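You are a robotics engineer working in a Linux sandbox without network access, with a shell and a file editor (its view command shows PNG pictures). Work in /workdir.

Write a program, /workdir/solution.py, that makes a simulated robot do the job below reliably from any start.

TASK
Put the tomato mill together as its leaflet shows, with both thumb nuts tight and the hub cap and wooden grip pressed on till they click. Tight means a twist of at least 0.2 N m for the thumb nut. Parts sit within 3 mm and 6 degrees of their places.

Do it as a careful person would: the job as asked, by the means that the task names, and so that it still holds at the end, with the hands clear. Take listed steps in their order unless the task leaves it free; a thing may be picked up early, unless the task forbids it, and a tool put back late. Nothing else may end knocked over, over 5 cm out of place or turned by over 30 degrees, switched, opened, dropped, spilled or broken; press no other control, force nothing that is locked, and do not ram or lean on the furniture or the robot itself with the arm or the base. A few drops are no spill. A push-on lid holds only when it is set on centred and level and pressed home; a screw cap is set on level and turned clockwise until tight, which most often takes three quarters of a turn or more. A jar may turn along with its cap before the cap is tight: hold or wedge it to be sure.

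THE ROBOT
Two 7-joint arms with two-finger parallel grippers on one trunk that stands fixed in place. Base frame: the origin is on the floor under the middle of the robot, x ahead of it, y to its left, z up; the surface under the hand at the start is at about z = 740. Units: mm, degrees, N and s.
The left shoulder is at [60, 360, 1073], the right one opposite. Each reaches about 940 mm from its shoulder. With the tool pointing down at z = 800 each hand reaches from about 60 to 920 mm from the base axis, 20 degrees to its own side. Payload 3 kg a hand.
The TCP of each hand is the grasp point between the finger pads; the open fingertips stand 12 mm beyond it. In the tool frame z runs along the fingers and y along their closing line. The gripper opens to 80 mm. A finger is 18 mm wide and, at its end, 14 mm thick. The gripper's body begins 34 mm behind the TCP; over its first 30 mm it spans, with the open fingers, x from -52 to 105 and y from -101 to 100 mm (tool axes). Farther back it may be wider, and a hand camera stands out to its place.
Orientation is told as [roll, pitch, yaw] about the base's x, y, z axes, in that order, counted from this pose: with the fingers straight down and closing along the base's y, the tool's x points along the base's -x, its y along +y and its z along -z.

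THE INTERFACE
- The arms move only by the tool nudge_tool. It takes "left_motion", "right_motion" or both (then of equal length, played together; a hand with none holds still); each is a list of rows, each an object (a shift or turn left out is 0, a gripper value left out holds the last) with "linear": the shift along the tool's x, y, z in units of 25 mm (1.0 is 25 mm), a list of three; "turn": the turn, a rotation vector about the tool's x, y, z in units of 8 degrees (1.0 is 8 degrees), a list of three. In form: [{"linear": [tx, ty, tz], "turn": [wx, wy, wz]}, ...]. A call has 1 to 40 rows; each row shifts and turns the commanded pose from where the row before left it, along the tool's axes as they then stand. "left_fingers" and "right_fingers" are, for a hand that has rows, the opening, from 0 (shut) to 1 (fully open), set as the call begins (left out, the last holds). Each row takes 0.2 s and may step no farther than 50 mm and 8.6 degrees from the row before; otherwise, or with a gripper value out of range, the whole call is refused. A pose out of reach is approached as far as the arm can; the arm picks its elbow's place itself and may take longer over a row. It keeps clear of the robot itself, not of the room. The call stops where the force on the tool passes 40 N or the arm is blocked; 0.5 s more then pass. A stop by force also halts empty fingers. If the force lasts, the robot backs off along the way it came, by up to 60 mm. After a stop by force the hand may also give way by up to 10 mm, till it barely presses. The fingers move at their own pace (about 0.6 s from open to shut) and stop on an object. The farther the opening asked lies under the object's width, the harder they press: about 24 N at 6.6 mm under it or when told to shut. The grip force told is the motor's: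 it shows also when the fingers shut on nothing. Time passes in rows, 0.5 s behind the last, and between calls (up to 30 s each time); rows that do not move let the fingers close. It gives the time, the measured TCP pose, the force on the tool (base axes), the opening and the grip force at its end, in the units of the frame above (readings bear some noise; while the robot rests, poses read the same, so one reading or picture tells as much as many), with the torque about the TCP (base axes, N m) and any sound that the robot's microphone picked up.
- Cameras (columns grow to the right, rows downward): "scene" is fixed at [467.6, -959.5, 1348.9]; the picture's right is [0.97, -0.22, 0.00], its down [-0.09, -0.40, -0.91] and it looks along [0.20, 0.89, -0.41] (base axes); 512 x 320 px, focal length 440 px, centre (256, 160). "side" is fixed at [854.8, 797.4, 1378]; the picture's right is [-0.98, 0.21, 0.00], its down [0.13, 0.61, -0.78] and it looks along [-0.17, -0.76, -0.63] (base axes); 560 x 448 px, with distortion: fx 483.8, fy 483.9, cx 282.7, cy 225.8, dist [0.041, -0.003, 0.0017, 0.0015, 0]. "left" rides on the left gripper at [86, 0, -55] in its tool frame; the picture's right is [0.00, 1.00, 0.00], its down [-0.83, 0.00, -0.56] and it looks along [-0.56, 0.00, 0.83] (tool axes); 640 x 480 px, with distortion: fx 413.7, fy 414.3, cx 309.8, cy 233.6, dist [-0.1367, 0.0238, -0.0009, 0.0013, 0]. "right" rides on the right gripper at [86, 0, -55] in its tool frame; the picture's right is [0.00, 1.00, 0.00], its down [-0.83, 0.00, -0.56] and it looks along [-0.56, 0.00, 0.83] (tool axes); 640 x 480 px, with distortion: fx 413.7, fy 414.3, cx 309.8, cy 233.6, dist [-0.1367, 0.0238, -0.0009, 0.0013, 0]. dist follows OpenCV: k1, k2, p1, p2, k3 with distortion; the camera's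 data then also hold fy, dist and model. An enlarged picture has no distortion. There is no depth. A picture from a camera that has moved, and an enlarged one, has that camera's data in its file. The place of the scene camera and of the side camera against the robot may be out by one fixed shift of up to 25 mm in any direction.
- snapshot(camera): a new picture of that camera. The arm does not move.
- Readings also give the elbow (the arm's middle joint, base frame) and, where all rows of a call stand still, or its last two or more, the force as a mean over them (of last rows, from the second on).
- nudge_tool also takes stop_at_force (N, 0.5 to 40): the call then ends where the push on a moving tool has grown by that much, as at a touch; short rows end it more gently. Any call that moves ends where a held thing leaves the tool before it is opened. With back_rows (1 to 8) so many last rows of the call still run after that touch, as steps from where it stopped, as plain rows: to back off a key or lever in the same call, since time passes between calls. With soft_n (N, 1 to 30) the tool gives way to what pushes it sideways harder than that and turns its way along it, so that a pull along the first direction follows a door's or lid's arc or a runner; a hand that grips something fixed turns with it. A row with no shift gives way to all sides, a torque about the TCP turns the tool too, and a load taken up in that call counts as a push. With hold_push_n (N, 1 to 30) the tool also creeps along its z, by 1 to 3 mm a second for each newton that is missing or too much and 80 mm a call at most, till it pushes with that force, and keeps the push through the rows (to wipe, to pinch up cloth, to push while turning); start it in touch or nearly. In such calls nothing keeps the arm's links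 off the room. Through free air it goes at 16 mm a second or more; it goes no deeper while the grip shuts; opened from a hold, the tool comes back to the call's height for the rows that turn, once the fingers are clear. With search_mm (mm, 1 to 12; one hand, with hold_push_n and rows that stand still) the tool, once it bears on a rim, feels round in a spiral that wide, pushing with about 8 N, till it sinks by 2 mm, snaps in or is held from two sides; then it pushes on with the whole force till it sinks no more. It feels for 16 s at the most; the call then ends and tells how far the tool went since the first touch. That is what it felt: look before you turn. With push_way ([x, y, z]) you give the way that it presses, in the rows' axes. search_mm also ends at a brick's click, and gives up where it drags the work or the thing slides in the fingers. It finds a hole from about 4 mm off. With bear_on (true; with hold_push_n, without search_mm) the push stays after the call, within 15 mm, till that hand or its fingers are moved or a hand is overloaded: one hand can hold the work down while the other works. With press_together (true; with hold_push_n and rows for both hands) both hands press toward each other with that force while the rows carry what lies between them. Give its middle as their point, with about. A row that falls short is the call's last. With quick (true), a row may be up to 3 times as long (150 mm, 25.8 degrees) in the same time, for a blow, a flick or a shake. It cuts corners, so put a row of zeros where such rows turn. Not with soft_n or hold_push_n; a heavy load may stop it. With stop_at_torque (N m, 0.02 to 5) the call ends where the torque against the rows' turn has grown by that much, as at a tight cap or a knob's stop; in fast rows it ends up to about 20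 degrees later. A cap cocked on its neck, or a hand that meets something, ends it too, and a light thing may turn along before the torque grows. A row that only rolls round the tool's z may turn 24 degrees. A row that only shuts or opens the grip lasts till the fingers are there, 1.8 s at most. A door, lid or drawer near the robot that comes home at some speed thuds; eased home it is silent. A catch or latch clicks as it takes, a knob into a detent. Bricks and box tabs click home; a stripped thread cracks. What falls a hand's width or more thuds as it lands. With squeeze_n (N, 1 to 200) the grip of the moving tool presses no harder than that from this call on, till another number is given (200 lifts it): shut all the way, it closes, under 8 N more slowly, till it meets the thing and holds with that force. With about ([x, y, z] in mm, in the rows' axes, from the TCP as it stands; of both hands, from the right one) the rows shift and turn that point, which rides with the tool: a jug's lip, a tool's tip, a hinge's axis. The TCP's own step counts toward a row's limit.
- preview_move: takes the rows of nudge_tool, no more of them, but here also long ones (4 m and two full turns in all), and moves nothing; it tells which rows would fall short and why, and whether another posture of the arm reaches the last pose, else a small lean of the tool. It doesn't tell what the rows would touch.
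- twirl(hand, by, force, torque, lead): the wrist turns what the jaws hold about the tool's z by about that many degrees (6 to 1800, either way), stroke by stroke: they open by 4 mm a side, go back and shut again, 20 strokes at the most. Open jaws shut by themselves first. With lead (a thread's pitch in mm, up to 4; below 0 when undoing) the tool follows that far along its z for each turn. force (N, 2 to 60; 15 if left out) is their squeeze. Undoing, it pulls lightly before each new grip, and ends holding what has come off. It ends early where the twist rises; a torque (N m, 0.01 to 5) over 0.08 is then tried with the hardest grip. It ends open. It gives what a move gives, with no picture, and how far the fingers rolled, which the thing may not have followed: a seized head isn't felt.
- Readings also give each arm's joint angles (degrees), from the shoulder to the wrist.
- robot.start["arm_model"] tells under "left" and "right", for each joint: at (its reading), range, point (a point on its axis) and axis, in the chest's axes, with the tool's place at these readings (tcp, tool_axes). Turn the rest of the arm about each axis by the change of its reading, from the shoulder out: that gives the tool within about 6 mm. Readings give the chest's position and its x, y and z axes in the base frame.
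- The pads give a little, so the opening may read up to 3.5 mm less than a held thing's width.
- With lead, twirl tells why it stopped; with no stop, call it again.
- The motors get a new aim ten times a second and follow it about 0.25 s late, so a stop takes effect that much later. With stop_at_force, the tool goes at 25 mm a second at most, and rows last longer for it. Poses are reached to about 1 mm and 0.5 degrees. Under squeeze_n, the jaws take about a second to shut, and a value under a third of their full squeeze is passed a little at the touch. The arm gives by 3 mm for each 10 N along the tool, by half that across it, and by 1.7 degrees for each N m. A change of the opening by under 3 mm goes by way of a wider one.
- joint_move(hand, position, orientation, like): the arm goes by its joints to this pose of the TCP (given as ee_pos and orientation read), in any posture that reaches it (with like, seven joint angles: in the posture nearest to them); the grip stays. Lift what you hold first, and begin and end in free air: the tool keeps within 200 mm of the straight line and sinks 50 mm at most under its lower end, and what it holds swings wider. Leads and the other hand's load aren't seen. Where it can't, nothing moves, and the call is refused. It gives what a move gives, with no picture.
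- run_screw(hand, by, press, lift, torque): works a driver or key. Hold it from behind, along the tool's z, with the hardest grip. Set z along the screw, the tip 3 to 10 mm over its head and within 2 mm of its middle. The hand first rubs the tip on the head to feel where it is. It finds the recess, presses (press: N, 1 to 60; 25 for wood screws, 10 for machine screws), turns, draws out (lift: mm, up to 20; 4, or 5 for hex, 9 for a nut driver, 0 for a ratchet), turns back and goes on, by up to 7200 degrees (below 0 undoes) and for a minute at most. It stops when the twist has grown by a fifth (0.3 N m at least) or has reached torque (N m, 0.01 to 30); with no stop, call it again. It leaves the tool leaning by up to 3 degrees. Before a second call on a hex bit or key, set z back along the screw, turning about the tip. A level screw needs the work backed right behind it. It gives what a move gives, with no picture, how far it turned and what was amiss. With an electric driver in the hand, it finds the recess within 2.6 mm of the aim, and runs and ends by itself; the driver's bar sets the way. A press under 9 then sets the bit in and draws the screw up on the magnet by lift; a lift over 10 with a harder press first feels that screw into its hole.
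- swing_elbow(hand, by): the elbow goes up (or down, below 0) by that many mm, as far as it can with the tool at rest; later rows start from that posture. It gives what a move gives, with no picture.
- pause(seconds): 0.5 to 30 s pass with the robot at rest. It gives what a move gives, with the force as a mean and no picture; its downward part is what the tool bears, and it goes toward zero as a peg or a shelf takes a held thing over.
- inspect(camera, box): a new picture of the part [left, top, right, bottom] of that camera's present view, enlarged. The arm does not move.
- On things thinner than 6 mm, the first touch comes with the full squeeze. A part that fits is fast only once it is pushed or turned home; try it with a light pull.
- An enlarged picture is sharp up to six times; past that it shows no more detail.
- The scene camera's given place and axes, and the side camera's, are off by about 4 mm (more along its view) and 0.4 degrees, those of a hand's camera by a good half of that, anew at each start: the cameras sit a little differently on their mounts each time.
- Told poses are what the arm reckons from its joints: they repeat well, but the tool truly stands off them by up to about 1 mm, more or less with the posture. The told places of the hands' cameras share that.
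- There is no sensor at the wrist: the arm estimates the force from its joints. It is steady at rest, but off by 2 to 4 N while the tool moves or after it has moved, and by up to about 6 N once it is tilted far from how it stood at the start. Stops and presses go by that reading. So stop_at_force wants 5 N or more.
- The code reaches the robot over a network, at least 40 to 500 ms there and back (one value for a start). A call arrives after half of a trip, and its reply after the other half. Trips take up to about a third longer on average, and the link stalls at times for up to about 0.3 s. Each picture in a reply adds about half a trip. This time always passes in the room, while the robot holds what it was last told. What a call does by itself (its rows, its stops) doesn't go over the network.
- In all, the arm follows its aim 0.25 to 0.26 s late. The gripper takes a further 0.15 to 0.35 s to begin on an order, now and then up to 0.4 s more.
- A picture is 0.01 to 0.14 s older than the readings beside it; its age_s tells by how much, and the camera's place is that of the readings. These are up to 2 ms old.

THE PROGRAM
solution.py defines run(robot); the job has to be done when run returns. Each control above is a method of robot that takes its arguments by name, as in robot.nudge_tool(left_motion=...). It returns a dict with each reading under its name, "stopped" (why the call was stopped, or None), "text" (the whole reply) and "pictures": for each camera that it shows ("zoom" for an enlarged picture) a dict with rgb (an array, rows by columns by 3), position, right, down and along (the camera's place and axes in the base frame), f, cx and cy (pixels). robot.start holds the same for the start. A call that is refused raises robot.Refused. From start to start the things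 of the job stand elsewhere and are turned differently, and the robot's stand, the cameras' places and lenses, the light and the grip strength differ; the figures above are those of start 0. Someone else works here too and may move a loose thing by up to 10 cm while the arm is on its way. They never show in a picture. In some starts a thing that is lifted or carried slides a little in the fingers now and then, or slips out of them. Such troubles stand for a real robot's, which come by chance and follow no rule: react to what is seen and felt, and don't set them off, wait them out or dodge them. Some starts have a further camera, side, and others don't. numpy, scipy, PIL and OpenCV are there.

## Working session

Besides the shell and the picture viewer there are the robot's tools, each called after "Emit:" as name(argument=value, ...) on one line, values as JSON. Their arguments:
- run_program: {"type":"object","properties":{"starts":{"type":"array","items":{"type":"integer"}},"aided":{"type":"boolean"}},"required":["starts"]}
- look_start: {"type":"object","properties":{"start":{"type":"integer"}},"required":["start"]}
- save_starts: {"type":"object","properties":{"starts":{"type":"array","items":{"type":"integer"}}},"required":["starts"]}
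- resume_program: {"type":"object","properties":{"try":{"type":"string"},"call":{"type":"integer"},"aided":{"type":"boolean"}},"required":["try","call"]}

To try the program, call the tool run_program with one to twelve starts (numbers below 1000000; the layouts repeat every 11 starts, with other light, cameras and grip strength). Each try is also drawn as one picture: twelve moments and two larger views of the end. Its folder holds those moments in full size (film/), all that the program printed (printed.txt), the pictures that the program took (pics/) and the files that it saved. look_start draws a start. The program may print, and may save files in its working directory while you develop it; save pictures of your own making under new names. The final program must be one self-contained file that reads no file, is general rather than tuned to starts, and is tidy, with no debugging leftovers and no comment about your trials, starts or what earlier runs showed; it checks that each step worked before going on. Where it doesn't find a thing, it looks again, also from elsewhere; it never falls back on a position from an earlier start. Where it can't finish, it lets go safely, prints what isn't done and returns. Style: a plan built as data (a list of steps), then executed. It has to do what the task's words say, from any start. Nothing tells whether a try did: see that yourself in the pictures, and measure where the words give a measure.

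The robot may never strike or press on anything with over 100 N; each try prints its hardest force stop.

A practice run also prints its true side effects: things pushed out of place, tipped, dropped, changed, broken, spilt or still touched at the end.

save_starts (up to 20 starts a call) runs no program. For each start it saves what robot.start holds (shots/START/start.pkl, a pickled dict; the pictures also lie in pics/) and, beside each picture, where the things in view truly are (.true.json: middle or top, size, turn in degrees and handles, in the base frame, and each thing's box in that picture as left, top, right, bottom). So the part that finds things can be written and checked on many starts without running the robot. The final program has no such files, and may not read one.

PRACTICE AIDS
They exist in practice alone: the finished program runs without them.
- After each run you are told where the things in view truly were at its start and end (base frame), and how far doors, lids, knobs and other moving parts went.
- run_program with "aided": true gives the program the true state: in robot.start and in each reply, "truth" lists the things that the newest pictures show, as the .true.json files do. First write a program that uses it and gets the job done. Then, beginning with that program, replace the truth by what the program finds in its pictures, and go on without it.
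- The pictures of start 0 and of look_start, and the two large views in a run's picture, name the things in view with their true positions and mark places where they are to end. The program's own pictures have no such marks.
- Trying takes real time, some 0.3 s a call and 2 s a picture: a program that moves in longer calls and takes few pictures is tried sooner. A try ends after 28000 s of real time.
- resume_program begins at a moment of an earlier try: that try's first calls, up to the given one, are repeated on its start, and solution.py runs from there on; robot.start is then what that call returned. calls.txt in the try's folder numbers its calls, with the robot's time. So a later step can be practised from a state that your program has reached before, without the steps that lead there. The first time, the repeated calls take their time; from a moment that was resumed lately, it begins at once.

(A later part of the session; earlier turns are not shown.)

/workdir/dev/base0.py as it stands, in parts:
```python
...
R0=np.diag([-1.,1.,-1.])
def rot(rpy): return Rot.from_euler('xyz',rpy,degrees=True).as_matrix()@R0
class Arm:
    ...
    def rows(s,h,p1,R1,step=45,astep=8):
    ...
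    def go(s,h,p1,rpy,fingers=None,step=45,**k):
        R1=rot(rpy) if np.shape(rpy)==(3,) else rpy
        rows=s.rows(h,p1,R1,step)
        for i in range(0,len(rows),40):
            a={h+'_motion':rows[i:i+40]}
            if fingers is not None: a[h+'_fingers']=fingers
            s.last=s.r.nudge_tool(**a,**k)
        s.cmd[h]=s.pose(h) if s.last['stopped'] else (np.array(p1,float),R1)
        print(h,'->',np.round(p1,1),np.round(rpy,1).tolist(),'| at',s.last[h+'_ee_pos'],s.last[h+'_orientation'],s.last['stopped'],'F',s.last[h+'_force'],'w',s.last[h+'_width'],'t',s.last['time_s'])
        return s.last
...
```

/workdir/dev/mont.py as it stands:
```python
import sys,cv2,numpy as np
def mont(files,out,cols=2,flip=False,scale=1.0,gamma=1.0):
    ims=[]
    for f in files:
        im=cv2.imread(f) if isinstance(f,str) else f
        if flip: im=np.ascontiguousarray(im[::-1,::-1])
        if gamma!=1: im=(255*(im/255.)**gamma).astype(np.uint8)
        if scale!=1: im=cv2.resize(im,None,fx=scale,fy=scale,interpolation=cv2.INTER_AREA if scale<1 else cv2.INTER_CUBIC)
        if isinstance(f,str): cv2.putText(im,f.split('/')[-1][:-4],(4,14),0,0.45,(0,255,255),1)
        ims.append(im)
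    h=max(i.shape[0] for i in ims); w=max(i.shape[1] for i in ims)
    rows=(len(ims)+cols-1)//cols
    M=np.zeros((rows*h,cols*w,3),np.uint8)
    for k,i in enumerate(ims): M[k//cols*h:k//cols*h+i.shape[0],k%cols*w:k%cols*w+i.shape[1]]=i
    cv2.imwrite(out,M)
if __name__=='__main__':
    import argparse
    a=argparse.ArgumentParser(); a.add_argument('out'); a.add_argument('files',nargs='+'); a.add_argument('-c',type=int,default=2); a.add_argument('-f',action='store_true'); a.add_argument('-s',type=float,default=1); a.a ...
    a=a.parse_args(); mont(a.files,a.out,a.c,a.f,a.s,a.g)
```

View /workdir/v/a.png

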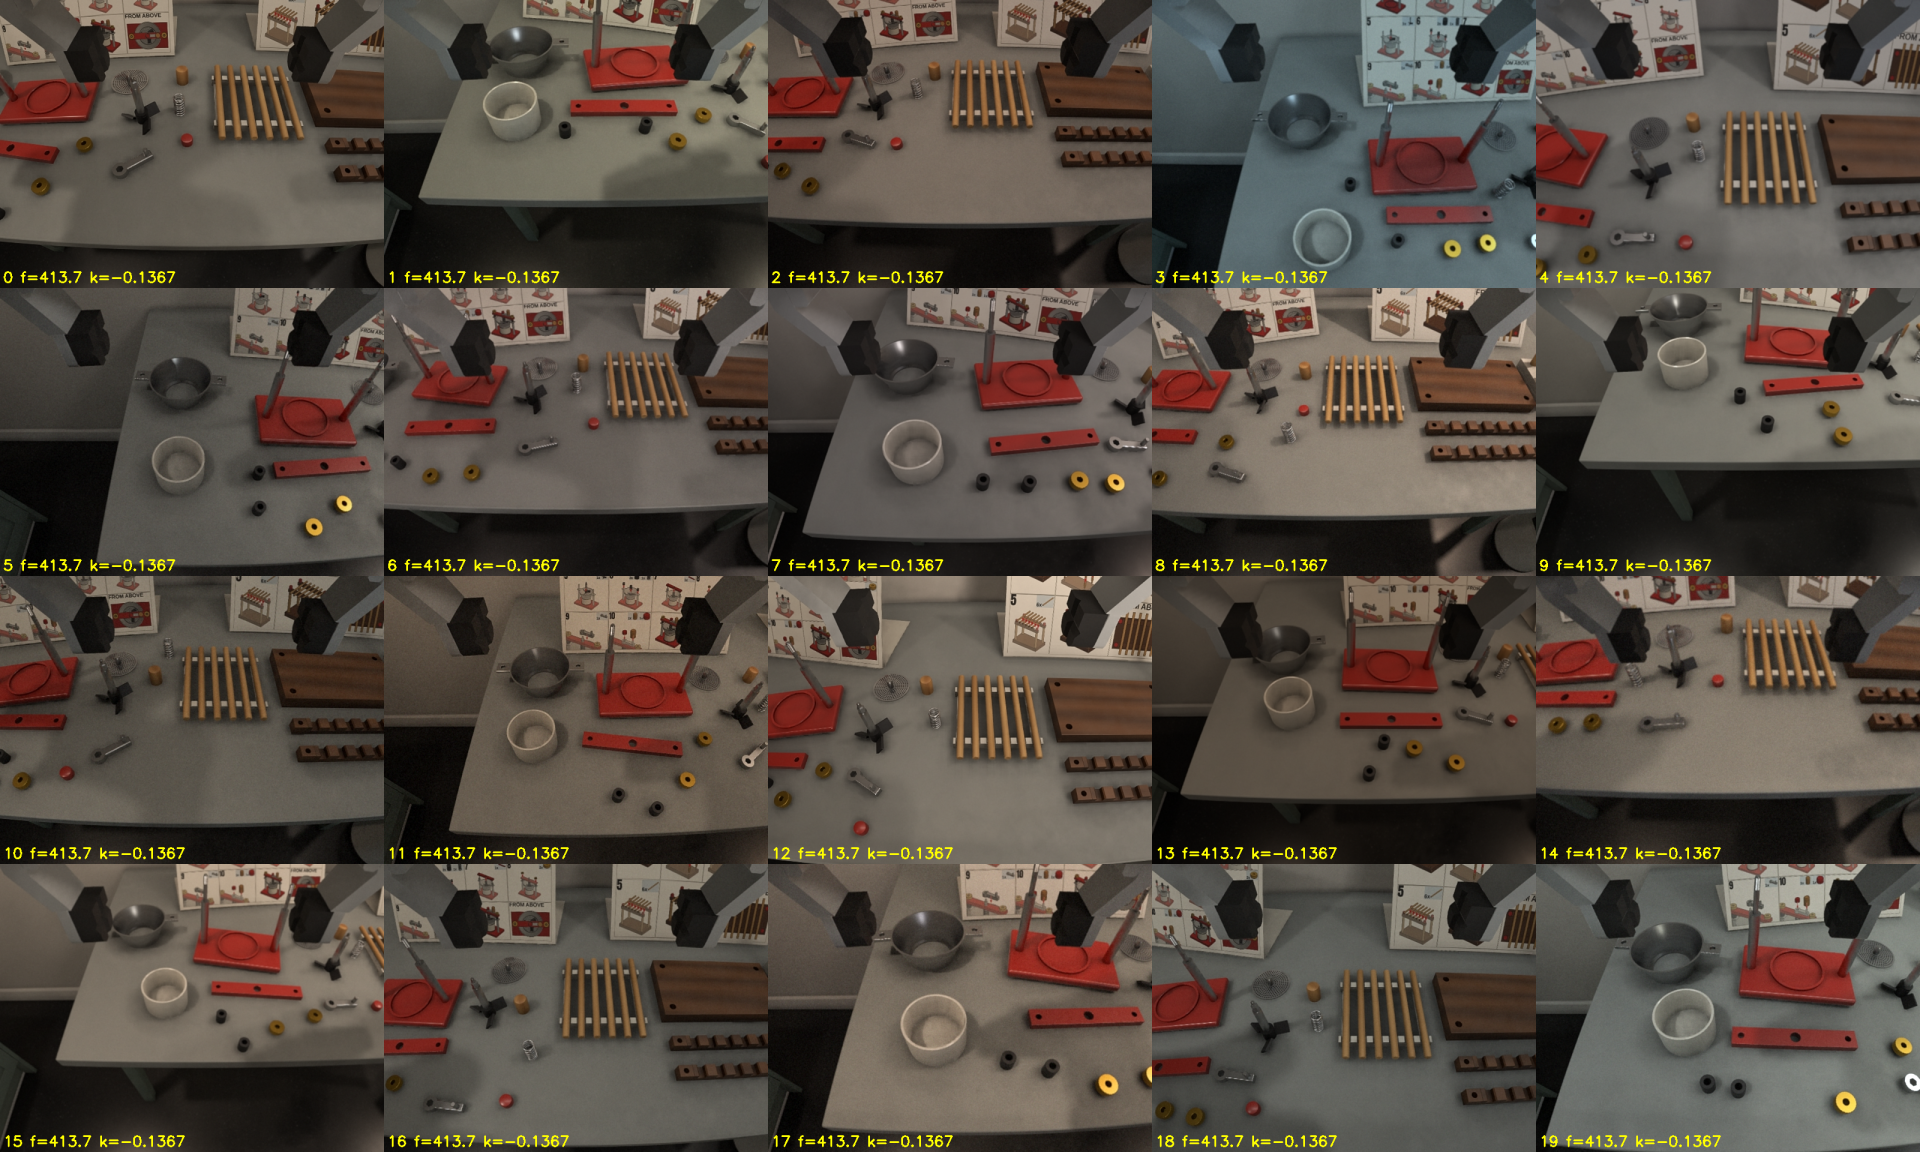

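```bash
cd /workdir && cat >> dev/base0.py <<'E'
def Rz(a): return Rot.from_euler('z',a,degrees=True).as_matrix()
def lean(yaw,tilt,az):
    """tool at this yaw, fingers tipped by tilt towards azimuth az"""
    ax=np.array([np.sin(np.radians(az)),-np.cos(np.radians(az)),0])
    return Rot.from_rotvec(ax*np.radians(tilt)).as_matrix()@Rz(yaw)@R0
def u(a): return np.array([np.cos(np.radians(a)),np.sin(np.radians(a)),0])
def at(p,z): return np.array([p[0],p[1],z],float)
def truth(robot,name,cam='side'):
    T=robot.snapshot(camera=cam)['truth']
    out=[t for t in T if t['name']==name]
    print('TRUTH',[(t['name'],t['centre'],t['yaw'],t['tilt'],t['foot_top_z']) for t in out]); return out
E
sed -i "s/np.round(rpy,1).tolist(),'| at'/'| at'/" dev/base0.py
cat dev/base0.py > solution.py; cat >> solution.py <<'E'
def run(robot):
    a=Arm(robot); L='left'
    T={t['name']:t for t in robot.start['truth']}
    def go(p,R,f=None,**k): return a.go(L,p,R,f,**k)
    def grip(f,R=None):
        a.last=robot.nudge_tool(left_motion=[{},{}],left_fingers=f); print('grip',a.last['left_width'],a.last['left_force'],a.last['left_ee_pos'])
    def snap(): robot.snapshot(camera=L)
    b=T['bridge bar']; R=lean(b['yaw'],0,0)
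    go(at(b['centre'],960),R,0.6); go(at(b['centre'],800),R); snap(); go(at(b['centre'],754),R,step=10); grip(0)
    go(at(b['centre'],800),R,step=15); snap(); R=lean(-90,0,0); go([575,330,800],R,step=25); go([575,330,760],R,step=15)
    go([575,330,750],R,step=1.5,stop_at_force=6); grip(0.6); go([575,330,960],R)
    s=T['mill stand']; g=at(s['centre'],0)-45.1*u(-18); R=lean(72,0,0)
    go(at(g,960),R,0.25); go(at(g,790),R,step=20); snap(); go(at(g,762),R,step=1.5,stop_at_force=6)
    z=a.last['left_ee_pos'][2]+0.7
    go(at(g,z),R); grip(0); 
    for k in range(1,7): go(at(g,z)-10*k*u(-18),R,step=4)
    g=g-60*u(-18); grip(0.25); go(at(g,960),R,step=20)
    s=truth(robot,'mill stand')[0]
    c=T['catch cup']; R=lean(90,0,0); g=at(c['centre'],0)-39.5*u(0)
    go(at(g,960),R,0.35); go(at(g,820),R); snap(); go(at(g,790),R,step=10); grip(0); go(at(g,830),R,step=10); snap(); truth(robot,'catch cup')
    go(at(g,860),R,step=20)
    g=at(s['centre'],0)-39.5*u(s['yaw']+90); R=lean(s['yaw']+180,0,0)
    go(at(g,980),R) if False else None
    go(at(g-70*u(0),860)+60*u(90),R,step=25); go(at(g-70*u(0),860),R,step=25); go(at(g,860),R,step=15); go(at(g,820),R,step=10); snap()
    go(at(g,800),R,step=1.5,stop_at_force=6); grip(0.35); truth(robot,'catch cup'); go(at(g,980),R,step=20)
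    w=T['mill bowl']; az=w['yaw']+90; R=lean(az+90,24,az); g=at(w['centre'],786)-59.7*u(az)
    go(at(g,980),R,0.35); go(g-40*R[:,2],R,step=25); snap(); go(g,R,step=8); grip(0); truth(robot,'mill bowl'); go(g+[0,0,30],R,step=8); snap(); truth(robot,'mill bowl')
    go(at(g,1000),R,step=20)
    az=s['yaw']+90; R=lean(az+90,24,az); g=at(s['centre'],0)-59.7*u(az)
    go(at(g,1000),R,step=20); go(at(g,930),R,step=10); snap(); truth(robot,'mill bowl'); truth(robot,'mill stand')
    a.go('right',[600,-130,950],lean(50,30,50)); robot.snapshot(camera='right')
    go(at(g,905),R,step=1.5,stop_at_force=6); snap(); robot.snapshot(camera='right')
    go(at(g,858),R,step=1.5,stop_at_force=6); snap(); robot.snapshot(camera='right'); truth(robot,'mill bowl')
    grip(0.35); go(a.cmd[L][0]-50*R[:,2],R,step=10); go(at(a.cmd[L][0],1000),R); truth(robot,'mill bowl')
E
```

```text
(no output)
```

Emit:
run_program(starts=[0], aided=true)

```text
start 0: the program ran to its end; ended at 96 s after 73 calls; force stops 0; side effects: none; picture: runs/007_start0/film.png
truly, at the start (base frame, mm): mill stand middle [819.0, 119.0, 828.0], turned -89.0 degrees; catch cup middle [705.0, 332.0, 766.0], turned -82.0 degrees; mill bowl middle [860.0, 332.0, 765.0], turned -90.0 degrees; sieve disc middle [878.0, -37.0, 750.0], turned -85.0 degrees; paddle spindle middle [768.0, -77.0, 791.0], turned -83.0 degrees; steel spring middle [789.0, -148.0, 760.0], turned -71.0 degrees; bridge bar middle [700.0, 154.0, 746.0], turned -98.0 degrees; spacer sleeve middle [580.0, 129.0, 751.0], turned -86.0 degrees; spacer sleeve middle [604.0, 188.0, 751.0], turned -55.0 degrees; crank arm middle [672.0, -78.0, 754.0], turned -56.0 degrees; thumb nut middle [628.0, 68.0, 747.0], turned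 -33.0 degrees; thumb nut middle [709.0, 14.0, 747.0], turned -19.0 degrees; hub cap middle [719.0, -163.0, 747.0], turned -124.0 degrees; wooden grip middle [876.0, -149.0, 758.0], turned -91.0 degrees; drying rod middle [810.0, -222.0, 758.0], turned -90.0 degrees; drying rod middle [810.0, -249.0, 758.0], turned -90.0 degrees
truly, at the end (base frame, mm): mill stand middle [767.0, 135.0, 828.0], turned -91.0 degrees; catch cup middle [766.0, 135.0, 784.0], turned -93.0 degrees; mill bowl middle [767.0, 135.0, 879.0], turned -91.0 degrees; sieve disc middle [878.0, -37.0, 750.0], turned -85.0 degrees; paddle spindle middle [768.0, -77.0, 791.0], turned -83.0 degrees; steel spring middle [789.0, -148.0, 760.0], turned -71.0 degrees; bridge bar middle [576.0, 330.0, 746.0], turned -90.0 degrees; spacer sleeve middle [580.0, 129.0, 751.0], turned -86.0 degrees; spacer sleeve middle [604.0, 188.0, 751.0], turned -55.0 degrees; crank arm middle [672.0, -78.0, 754.0], turned -56.0 degrees; thumb nut middle [628.0, 68.0, 747.0], turned -33.0 degrees; thumb nut middle [709.0, 14.0, 747.0], turned -19.0 degrees; hub cap middle [719.0, -163.0, 747.0], turned -124.0 degrees; wooden grip middle [876.0, -149.0, 758.0], turned -91.0 degrees; drying rod middle [810.0, -222.0, 758.0], turned -90.0 degrees; drying rod middle [810.0, -249.0, 758.0], turned -90.0 degrees
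 807.2] [-0.2, 0.1, 88.9] stopped in row 12 (left hand): the force on the tool changed by as much as was asked; the commanded pose now lies on the row's line, as far along as the tool got F [-2.3, 0.4, 1.5] w 3.2 t 61.3
grip 28.3 [-2.4, 0.1, 0.7] [727.4, 135.9, 807.2]
TRUTH [('catch cup', [766.0, 135.0, 784.0], -93.0, 0, [758.0, 810.0])]
left -> [727.5 135.7 980. ] | at [727.3, 135.0, 979.1] [-0.1, 0.0, 88.9] None F [-2.5, 0.4, 0.0] w 28.3 t 65.3
left -> [800.3 332.  980. ] | at [800.0, 331.5, 980.8] [-23.8, 0.0, 90.0] None F [-2.4, -1.6, 0.4] w 28.3 t 66.9
left -> [784.  332.  822.5] | at [783.5, 331.5, 822.6] [-23.8, -0.2, 90.2] None F [-0.7, -0.8, 2.1] w 28.3 t 68.9
left -> [800.3 332.  786. ] | at [800.1, 332.0, 785.3] [-23.7, -0.2, 90.1] None F [-1.4, -1.5, 1.7] w 28.3 t 70.9
grip 4.1 [-1.1, -1.9, 1.6] [800.2, 332.0, 785.9]
TRUTH [('mill bowl', [859.0, 332.0, 765.0], -90.0, 0, [740.0, 790.0])]
left -> [800.3 332.  816. ] | at [799.9, 332.4, 815.7] [-24.0, -0.1, 90.1] None F [-0.8, -0.5, -0.4] w 4.1 t 74.1
TRUTH [('mill bowl', [859.0, 331.0, 794.0], -90.0, 1, [768.0, 820.0])]
left -> [ 800.3  332.  1000. ] | at [799.7, 331.4, 999.9] [-23.9, 0.0, 90.1] None F [-0.3, 0.4, -1.9] w 4.1 t 77.0
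left -> [ 707.3  136.  1000. ] | at [707.5, 135.7, 999.6] [-23.8, -0.1, 89.4] None F [-1.3, -1.2, -1.3] w 4.1 t 79.8
left -> [707.3 136.  930. ] | at [707.1, 135.2, 930.1] [-23.8, 0.0, 89.4] None F [-1.4, -1.6, -0.6] w 4.1 t 81.8
TRUTH [('mill bowl', [766.0, 134.0, 908.0], -91.0, 1, [882.0, 934.0])]
TRUTH [('mill stand', [767.0, 135.0, 828.0], -91.0, 0, [740.0, 916.0])]
right -> [ 600 -130  950] | at [600.2, -130.2, 949.3] [-0.1, -30.2, 50.1] None F [-0.3, -2.3, -0.8] w 79.9 t 84.5
left -> [707.3 136.  905. ] | at [707.5, 135.7, 906.1] [-23.9, 0.0, 89.5] None F [1.5, -2.1, 0.1] w 4.1 t 88.7
left -> [707.3 136.  858. ] | at [707.4, 135.6, 900.0] [-24.3, 0.0, 89.3] stopped in row 8 (left hand): the force on the tool changed by as much as was asked; the commanded pose now lies on the row's line, as far along as the tool got F [-1.8, -0.9, -1.4] w 4.1 t 91.2
TRUTH [('mill bowl', [766.0, 135.0, 879.0], -91.0, 0, [854.0, 904.0])]
grip 28.3 [-0.6, -0.4, 0.4] [706.8, 135.6, 899.6]
left -> [687.1 136.  945.7] | at [686.8, 135.4, 944.9] [-23.8, 0.0, 88.7] None F [-1.6, -0.5, 1.6] w 28.3 t 94.8
left -> [ 687.1  136.  1000. ] | at [686.7, 136.0, 999.0] [-23.8, 0.0, 88.6] None F [-1.3, -1.5, 1.6] w 28.3 t 95.9
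TRUTH [('mill bowl', [767.0, 135.0, 879.0], -91.0, 1, [853.0, 905.0])]
```

```bash
cd /workdir; cat runs/007*/printed.txt
```

```text
left -> [700. 154. 960.] | at [700.5, 153.9, 959.7] [-0.2, 0.2, -98.3] None F [-2.2, 2.1, -0.4] w 48.1 t 3.2
left -> [700. 154. 800.] | at [699.6, 154.0, 800.1] [-0.1, 0.1, -98.0] None F [-3.5, 0.2, 0.7] w 48.1 t 4.6
left -> [700. 154. 754.] | at [700.0, 154.1, 753.8] [-0.1, 0.2, -98.1] None F [-1.5, 1.4, 0.2] w 48.1 t 6.4
grip 27.9 [-2.3, 0.7, 0.7] [699.9, 154.3, 753.6]
left -> [700. 154. 800.] | at [699.2, 154.1, 798.9] [-0.2, 0.1, -98.0] None F [0.1, 0.2, -2.6] w 27.9 t 9.8
left -> [575 330 800] | at [574.6, 330.0, 799.8] [0.0, -0.2, -90.3] None F [-0.7, -0.2, -2.4] w 27.9 t 12.3
left -> [575 330 760] | at [575.2, 330.1, 760.6] [-0.1, -0.2, -89.8] None F [-3.3, -1.1, 0.1] w 27.9 t 13.6
left -> [575 330 750] | at [575.7, 330.4, 756.7] [0.4, -0.2, -89.8] stopped in row 6 (left hand): the force on the tool changed by as much as was asked; the commanded pose now lies on the row's line, as far along as the tool got F [-2.3, -0.2, 1.3] w 27.9 t 15.4
grip 47.9 [-2.0, -1.9, 0.8] [575.1, 330.5, 757.3]
left -> [575 330 960] | at [575.3, 328.8, 959.2] [-0.4, 0.0, -90.3] None F [-1.3, -0.7, -0.7] w 47.9 t 18.4
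left -> [776.1 132.9 960. ] | at [775.9, 131.1, 958.2] [0.7, 0.0, 71.9] None F [-1.3, 0.2, -0.3] w 20.0 t 23.2
left -> [776.1 132.9 790. ] | at [775.1, 131.8, 788.1] [0.6, 0.1, 71.7] None F [-1.9, -1.3, 1.9] w 20.0 t 25.7
left -> [776.1 132.9 762. ] | at [774.6, 131.6, 770.2] [0.6, 0.0, 71.7] stopped in row 14 (left hand): the force on the tool changed by as much as was asked; the commanded pose now lies on the row's line, as far along as the tool got F [-1.7, 0.6, 1.5] w 20.0 t 29.3
left -> [776.1 132.9 770.9] | at [775.8, 132.7, 771.0] [-0.2, 0.0, 72.2] None F [-1.8, 0.0, 1.1] w 20.0 t 30.1
grip 5.0 [1.8, -0.6, 0.3] [776.5, 132.6, 770.8]
left -> [766.6 136.  770.9] | at [770.0, 134.7, 771.3] [-0.6, 0.0, 72.2] None F [11.9, -4.4, 0.0] w 5.2 t 32.7
left -> [757.1 139.1 770.9] | at [760.7, 137.8, 771.7] [-0.7, 0.0, 72.2] None F [11.3, -6.4, 1.5] w 5.2 t 33.9
left -> [747.6 142.2 770.9] | at [751.1, 140.7, 772.5] [-0.7, 0.0, 72.2] None F [11.5, -5.4, 1.4] w 5.2 t 35.1
left -> [738.1 145.3 770.9] | at [743.2, 143.0, 774.1] [-1.0, 0.0, 72.4] None F [12.4, -6.9, 0.6] w 5.0 t 36.4
left -> [728.6 148.4 770.9] | at [734.2, 145.9, 773.8] [-1.1, 0.0, 72.5] None F [12.3, -5.4, 0.1] w 5.0 t 37.6
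left -> [719.  151.5 770.9] | at [724.6, 148.8, 774.0] [-1.2, 0.0, 72.5] None F [14.0, -5.9, 0.8] w 4.9 t 38.8
grip 19.6 [-0.9, 1.0, 0.8] [724.6, 148.5, 774.0]
left -> [719.  151.5 960. ] | at [718.9, 151.2, 959.6] [-0.1, 0.1, 71.8] None F [-1.9, 0.2, -1.2] w 19.6 t 43.2
TRUTH [('mill stand', [767.0, 135.0, 828.0], -91.0, 0, [740.0, 916.0])]
left -> [665.5 332.  960. ] | at [665.0, 332.2, 960.1] [-0.3, 0.0, 90.2] None F [-2.5, -0.4, -0.4] w 27.7 t 45.2
left -> [665.5 332.  820. ] | at [665.8, 331.2, 819.8] [-0.2, 0.1, 90.1] None F [-3.1, 0.6, 0.9] w 27.7 t 46.6
left -> [665.5 332.  790. ] | at [665.6, 332.3, 789.2] [-0.2, 0.1, 90.1] None F [-2.1, 1.4, 2.0] w 27.7 t 48.0
grip 3.2 [-1.7, 1.5, 2.0] [665.6, 332.2, 789.2]
left -> [665.5 332.  830. ] | at [664.7, 332.0, 828.8] [0.0, 0.1, 90.1] None F [-0.7, 0.9, -1.2] w 3.2 t 50.8
TRUTH [('catch cup', [704.0, 332.0, 806.0], -92.0, 0, [780.0, 832.0])]
left -> [665.5 332.  860. ] | at [665.4, 332.1, 859.1] [-0.1, 0.1, 90.1] None F [-1.0, -0.6, -1.6] w 3.2 t 52.2
left -> [657.5 195.7 860. ] | at [658.1, 195.9, 859.5] [-0.3, 0.1, 88.9] None F [-1.6, 0.6, 0.1] w 3.2 t 54.0
left -> [657.5 135.7 860. ] | at [657.7, 135.7, 860.0] [-0.2, 0.0, 88.9] None F [-2.4, 1.6, -0.7] w 3.2 t 55.2
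left -> [727.5 135.7 860. ] | at [727.0, 135.8, 859.7] [-0.1, 0.1, 88.9] None F [-2.5, 1.6, -1.4] w 3.2 t 56.8
left -> [727.5 135.7 820. ] | at [727.3, 135.3, 820.3] [-0.2, 0.1, 88.9] None F [-1.7, 0.3, -0.3] w 3.2 t 58.2
left -> [727.5 135.7 800. ] | at [727.4, 135.9, 807.2] [-0.2, 0.1, 88.9] stopped in row 12 (left hand): the force on the tool changed by as much as was asked; the commanded pose now lies on the row's line, as far along as the tool got F [-2.3, 0.4, 1.5] w 3.2 t 61.3
grip 28.3 [-2.4, 0.1, 0.7] [727.4, 135.9, 807.2]
TRUTH [('catch cup', [766.0, 135.0, 784.0], -93.0, 0, [758.0, 810.0])]
left -> [727.5 135.7 980. ] | at [727.3, 135.0, 979.1] [-0.1, 0.0, 88.9] None F [-2.5, 0.4, 0.0] w 28.3 t 65.3
left -> [800.3 332.  980. ] | at [800.0, 331.5, 980.8] [-23.8, 0.0, 90.0] None F [-2.4, -1.6, 0.4] w 28.3 t 66.9
left -> [784.  332.  822.5] | at [783.5, 331.5, 822.6] [-23.8, -0.2, 90.2] None F [-0.7, -0.8, 2.1] w 28.3 t 68.9
left -> [800.3 332.  786. ] | at [800.1, 332.0, 785.3] [-23.7, -0.2, 90.1] None F [-1.4, -1.5, 1.7] w 28.3 t 70.9
grip 4.1 [-1.1, -1.9, 1.6] [800.2, 332.0, 785.9]
TRUTH [('mill bowl', [859.0, 332.0, 765.0], -90.0, 0, [740.0, 790.0])]
left -> [800.3 332.  816. ] | at [799.9, 332.4, 815.7] [-24.0, -0.1, 90.1] None F [-0.8, -0.5, -0.4] w 4.1 t 74.1
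TRUTH [('mill bowl', [859.0, 331.0, 794.0], -90.0, 1, [768.0, 820.0])]
left -> [ 800.3  332.  1000. ] | at [799.7, 331.4, 999.9] [-23.9, 0.0, 90.1] None F [-0.3, 0.4, -1.9] w 4.1 t 77.0
left -> [ 707.3  136.  1000. ] | at [707.5, 135.7, 999.6] [-23.8, -0.1, 89.4] None F [-1.3, -1.2, -1.3] w 4.1 t 79.8
left -> [707.3 136.  930. ] | at [707.1, 135.2, 930.1] [-23.8, 0.0, 89.4] None F [-1.4, -1.6, -0.6] w 4.1 t 81.8
TRUTH [('mill bowl', [766.0, 134.0, 908.0], -91.0, 1, [882.0, 934.0])]
TRUTH [('mill stand', [767.0, 135.0, 828.0], -91.0, 0, [740.0, 916.0])]
right -> [ 600 -130  950] | at [600.2, -130.2, 949.3] [-0.1, -30.2, 50.1] None F [-0.3, -2.3, -0.8] w 79.9 t 84.5
left -> [707.3 136.  905. ] | at [707.5, 135.7, 906.1] [-23.9, 0.0, 89.5] None F [1.5, -2.1, 0.1] w 4.1 t 88.7
left -> [707.3 136.  858. ] | at [707.4, 135.6, 900.0] [-24.3, 0.0, 89.3] stopped in row 8 (left hand): the force on the tool changed by as much as was asked; the commanded pose now lies on the row's line, as far along as the tool got F [-1.8, -0.9, -1.4] w 4.1 t 91.2
TRUTH [('mill bowl', [766.0, 135.0, 879.0], -91.0, 0, [854.0, 904.0])]
grip 28.3 [-0.6, -0.4, 0.4] [706.8, 135.6, 899.6]
left -> [687.1 136.  945.7] | at [686.8, 135.4, 944.9] [-23.8, 0.0, 88.7] None F [-1.6, -0.5, 1.6] w 28.3 t 94.8
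left -> [ 687.1  136.  1000. ] | at [686.7, 136.0, 999.0] [-23.8, 0.0, 88.6] None F [-1.3, -1.5, 1.6] w 28.3 t 95.9
TRUTH [('mill bowl', [767.0, 135.0, 879.0], -91.0, 1, [853.0, 905.0])]
```

View /workdir/runs/007_start0/film.png

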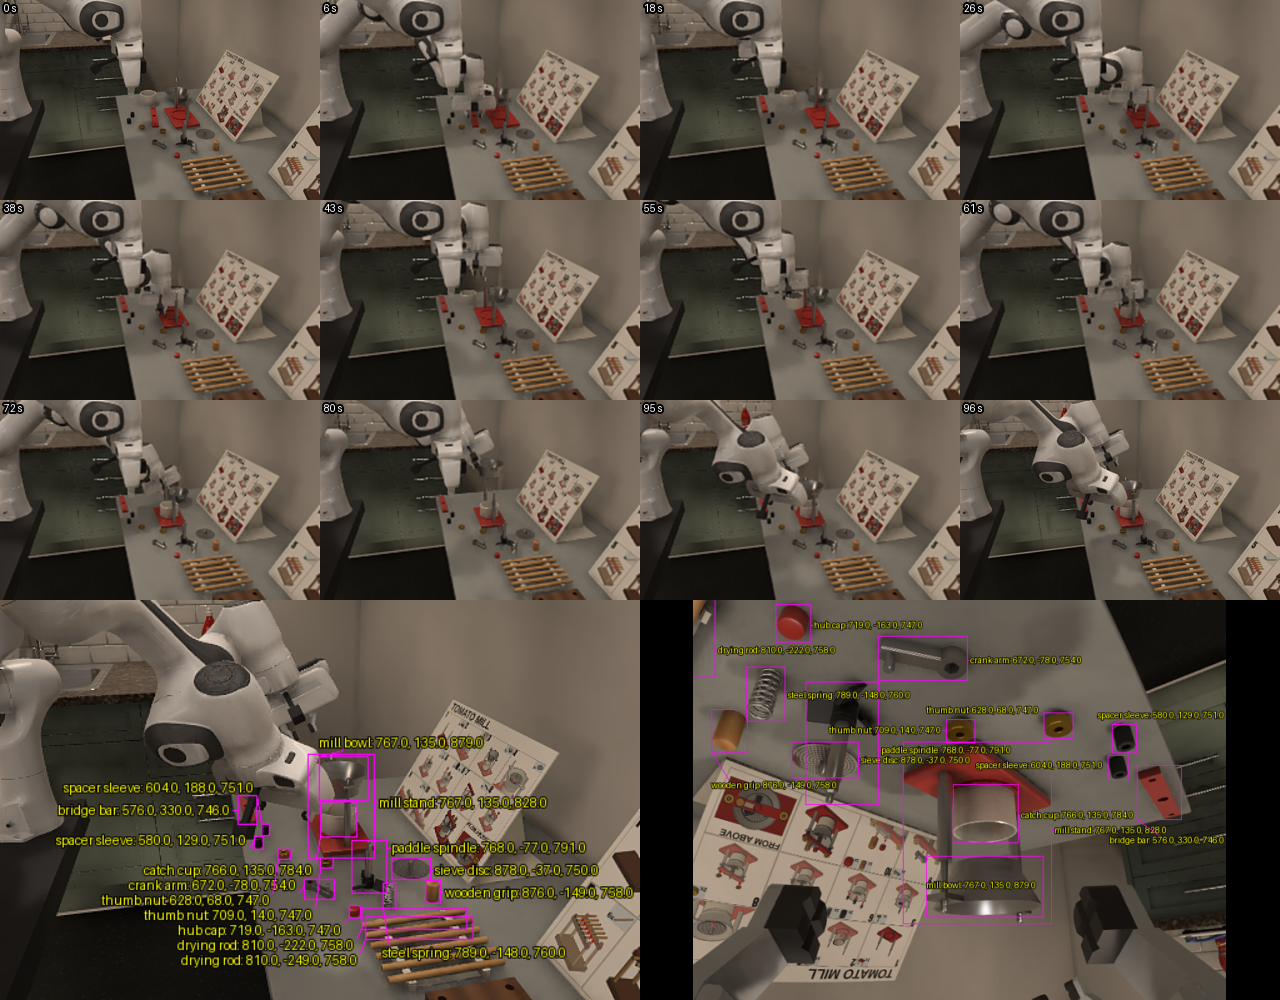

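```bash
cd /workdir && p=runs/007_start0/pics; python3 dev/mont.py v/a.png $(ls $p/*left.png $p/*right.png | grep -v 000_ | sort) -c 4 -s 0.75 -f -g 0.7; cat runs/007_start0/calls.txt | tail -25
```

```text
49 70.9 s nudge_tool
50 72.3 s nudge_tool
51 72.4 s snapshot
52 74.1 s nudge_tool
53 74.2 s snapshot
54 74.3 s snapshot
55 77.0 s nudge_tool
56 79.8 s nudge_tool
57 81.8 s nudge_tool
58 81.9 s snapshot
59 82.1 s snapshot
60 82.2 s snapshot
61 84.5 s nudge_tool
62 84.6 s snapshot
63 88.7 s nudge_tool
64 88.8 s snapshot
65 88.9 s snapshot
66 91.2 s nudge_tool
67 91.3 s snapshot
68 91.4 s snapshot
69 91.6 s snapshot
70 93.0 s nudge_tool
71 94.8 s nudge_tool
72 95.9 s nudge_tool
73 96.0 s snapshot
```

View /workdir/v/a.png

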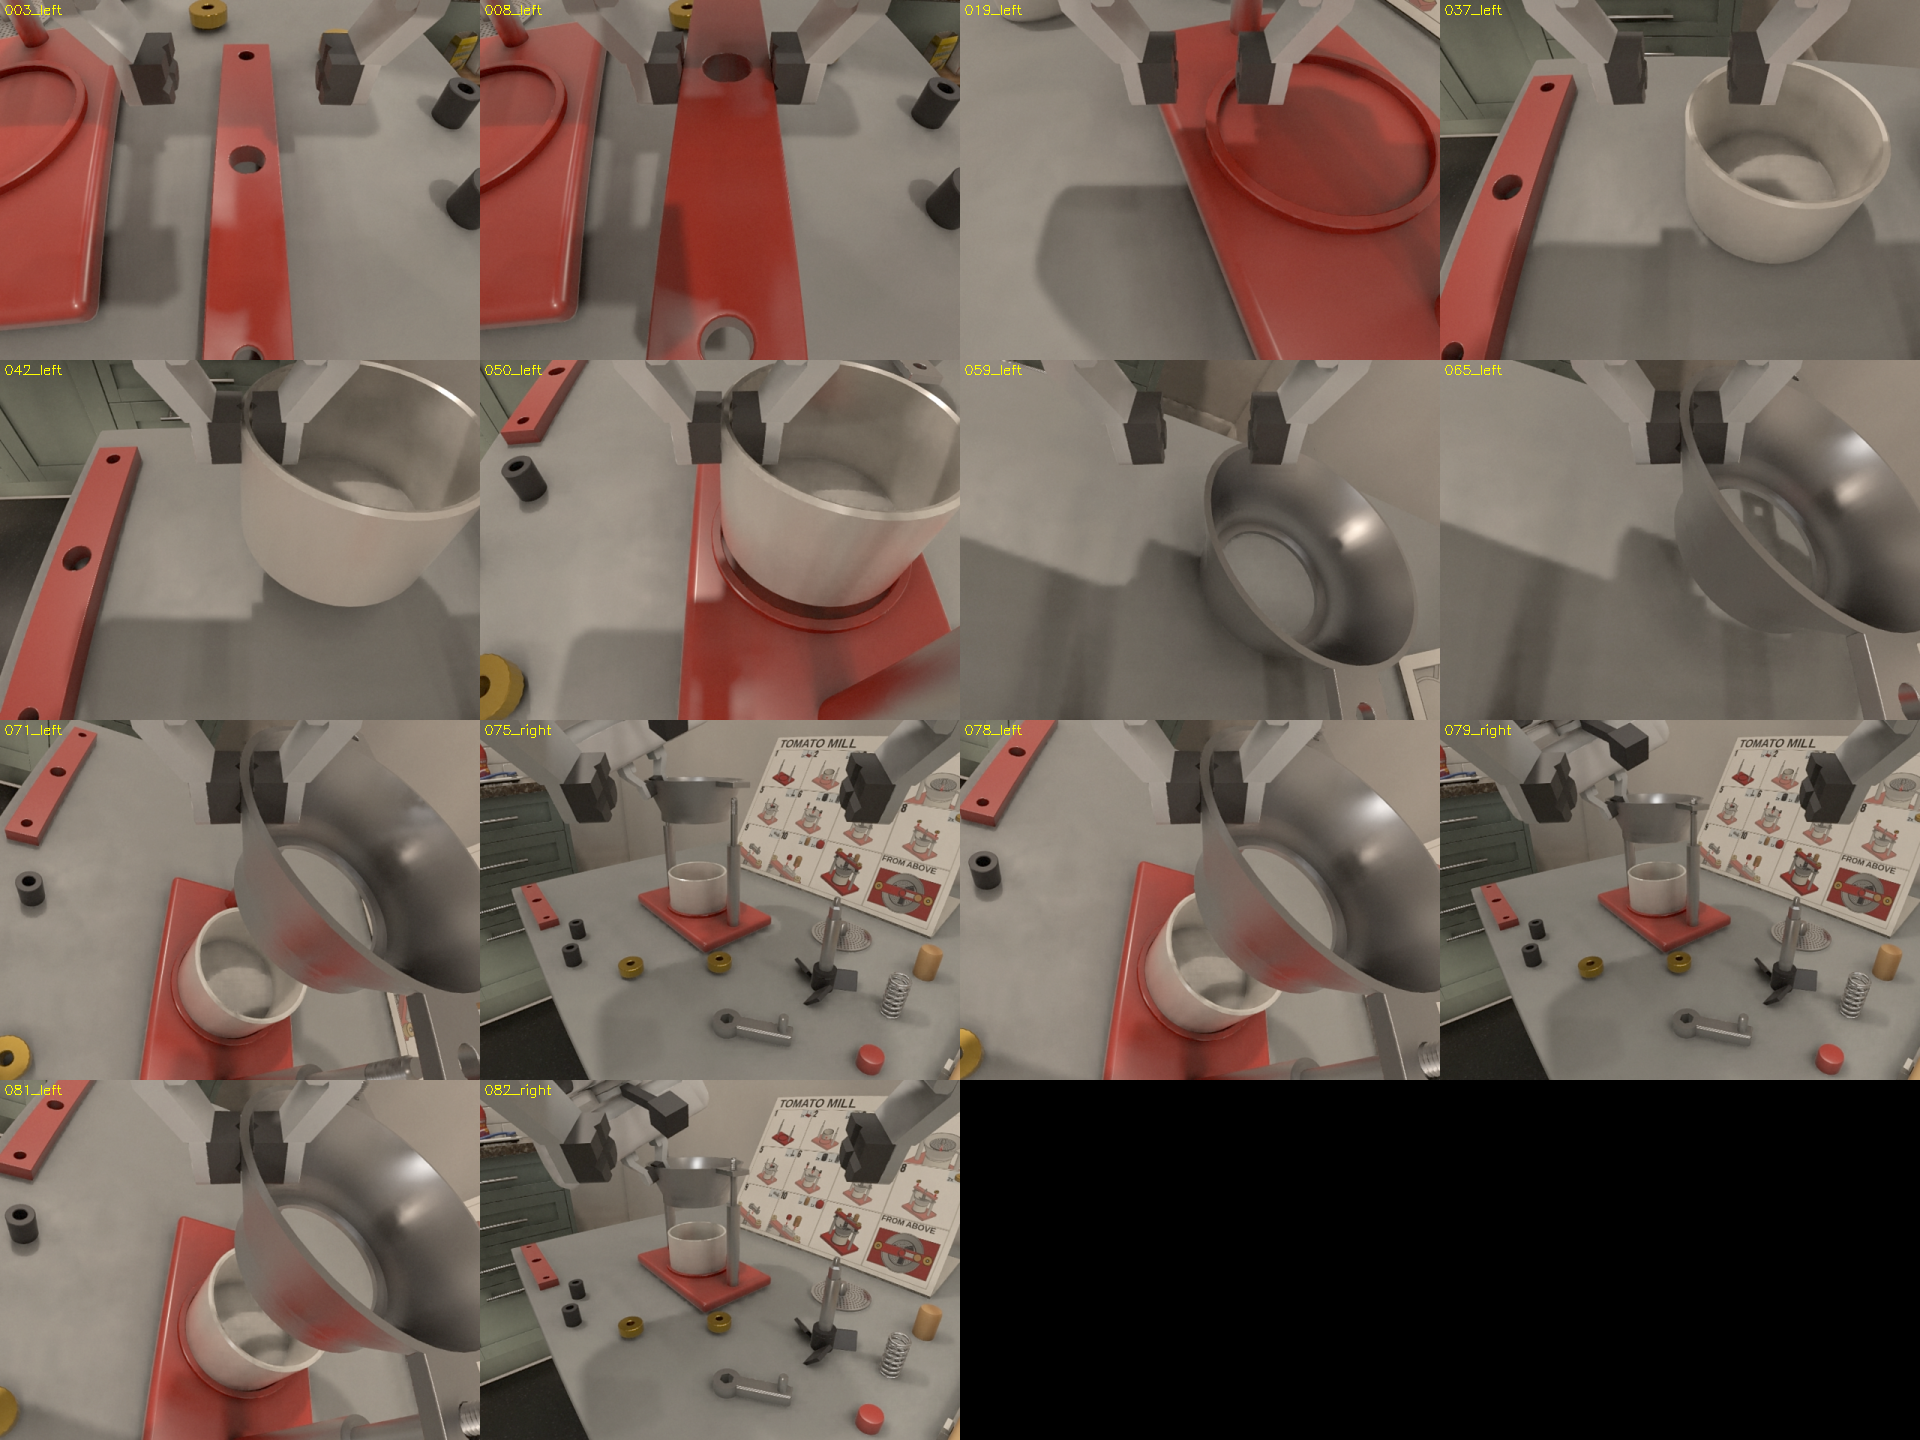

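```bash
cd /workdir && cat dev/base0.py > solution.py; cat >> solution.py <<'E'
def run(robot):
    a=Arm(robot)
    R=rot([0,8,0])
    for yl,yr in ((300,-20),(130,-190)):
        rl=a.rows('left',[640,yl,1040],R); rr=a.rows('right',[640,yr,1040],R)
        n=max(len(rl),len(rr)); rl+=[{}]*(n-len(rl)); rr+=[{}]*(n-len(rr))
        r=robot.nudge_tool(left_motion=rl,right_motion=rr)
        a.cmd={'left':(np.array([640.,yl,1040]),R),'right':(np.array([640.,yr,1040]),R)}
        print(r['left_ee_pos'],r['left_orientation'],r['right_ee_pos'],r['right_orientation'],r['stopped'])
        robot.snapshot(camera='left'); robot.snapshot(camera='right')
    if abs(robot.start['left_ee_pos'][0]-571.4)<0.2:
        a.go('right',[500,-250,830],[0,40,0])
        for w in (1,0.5,0.1):
            a.go('right',[500,-250,830],[0,40,0],w); a.go('right',[500,-250,830],[0,40,0],w)
            robot.snapshot(camera='right')
            for s in (-1,1):
                u0=310+s*(w*40+8)*4.2
                robot.inspect(camera='right',box=[int(u0-106),320,int(u0+106),479])
E
```

```text
(no output)
```

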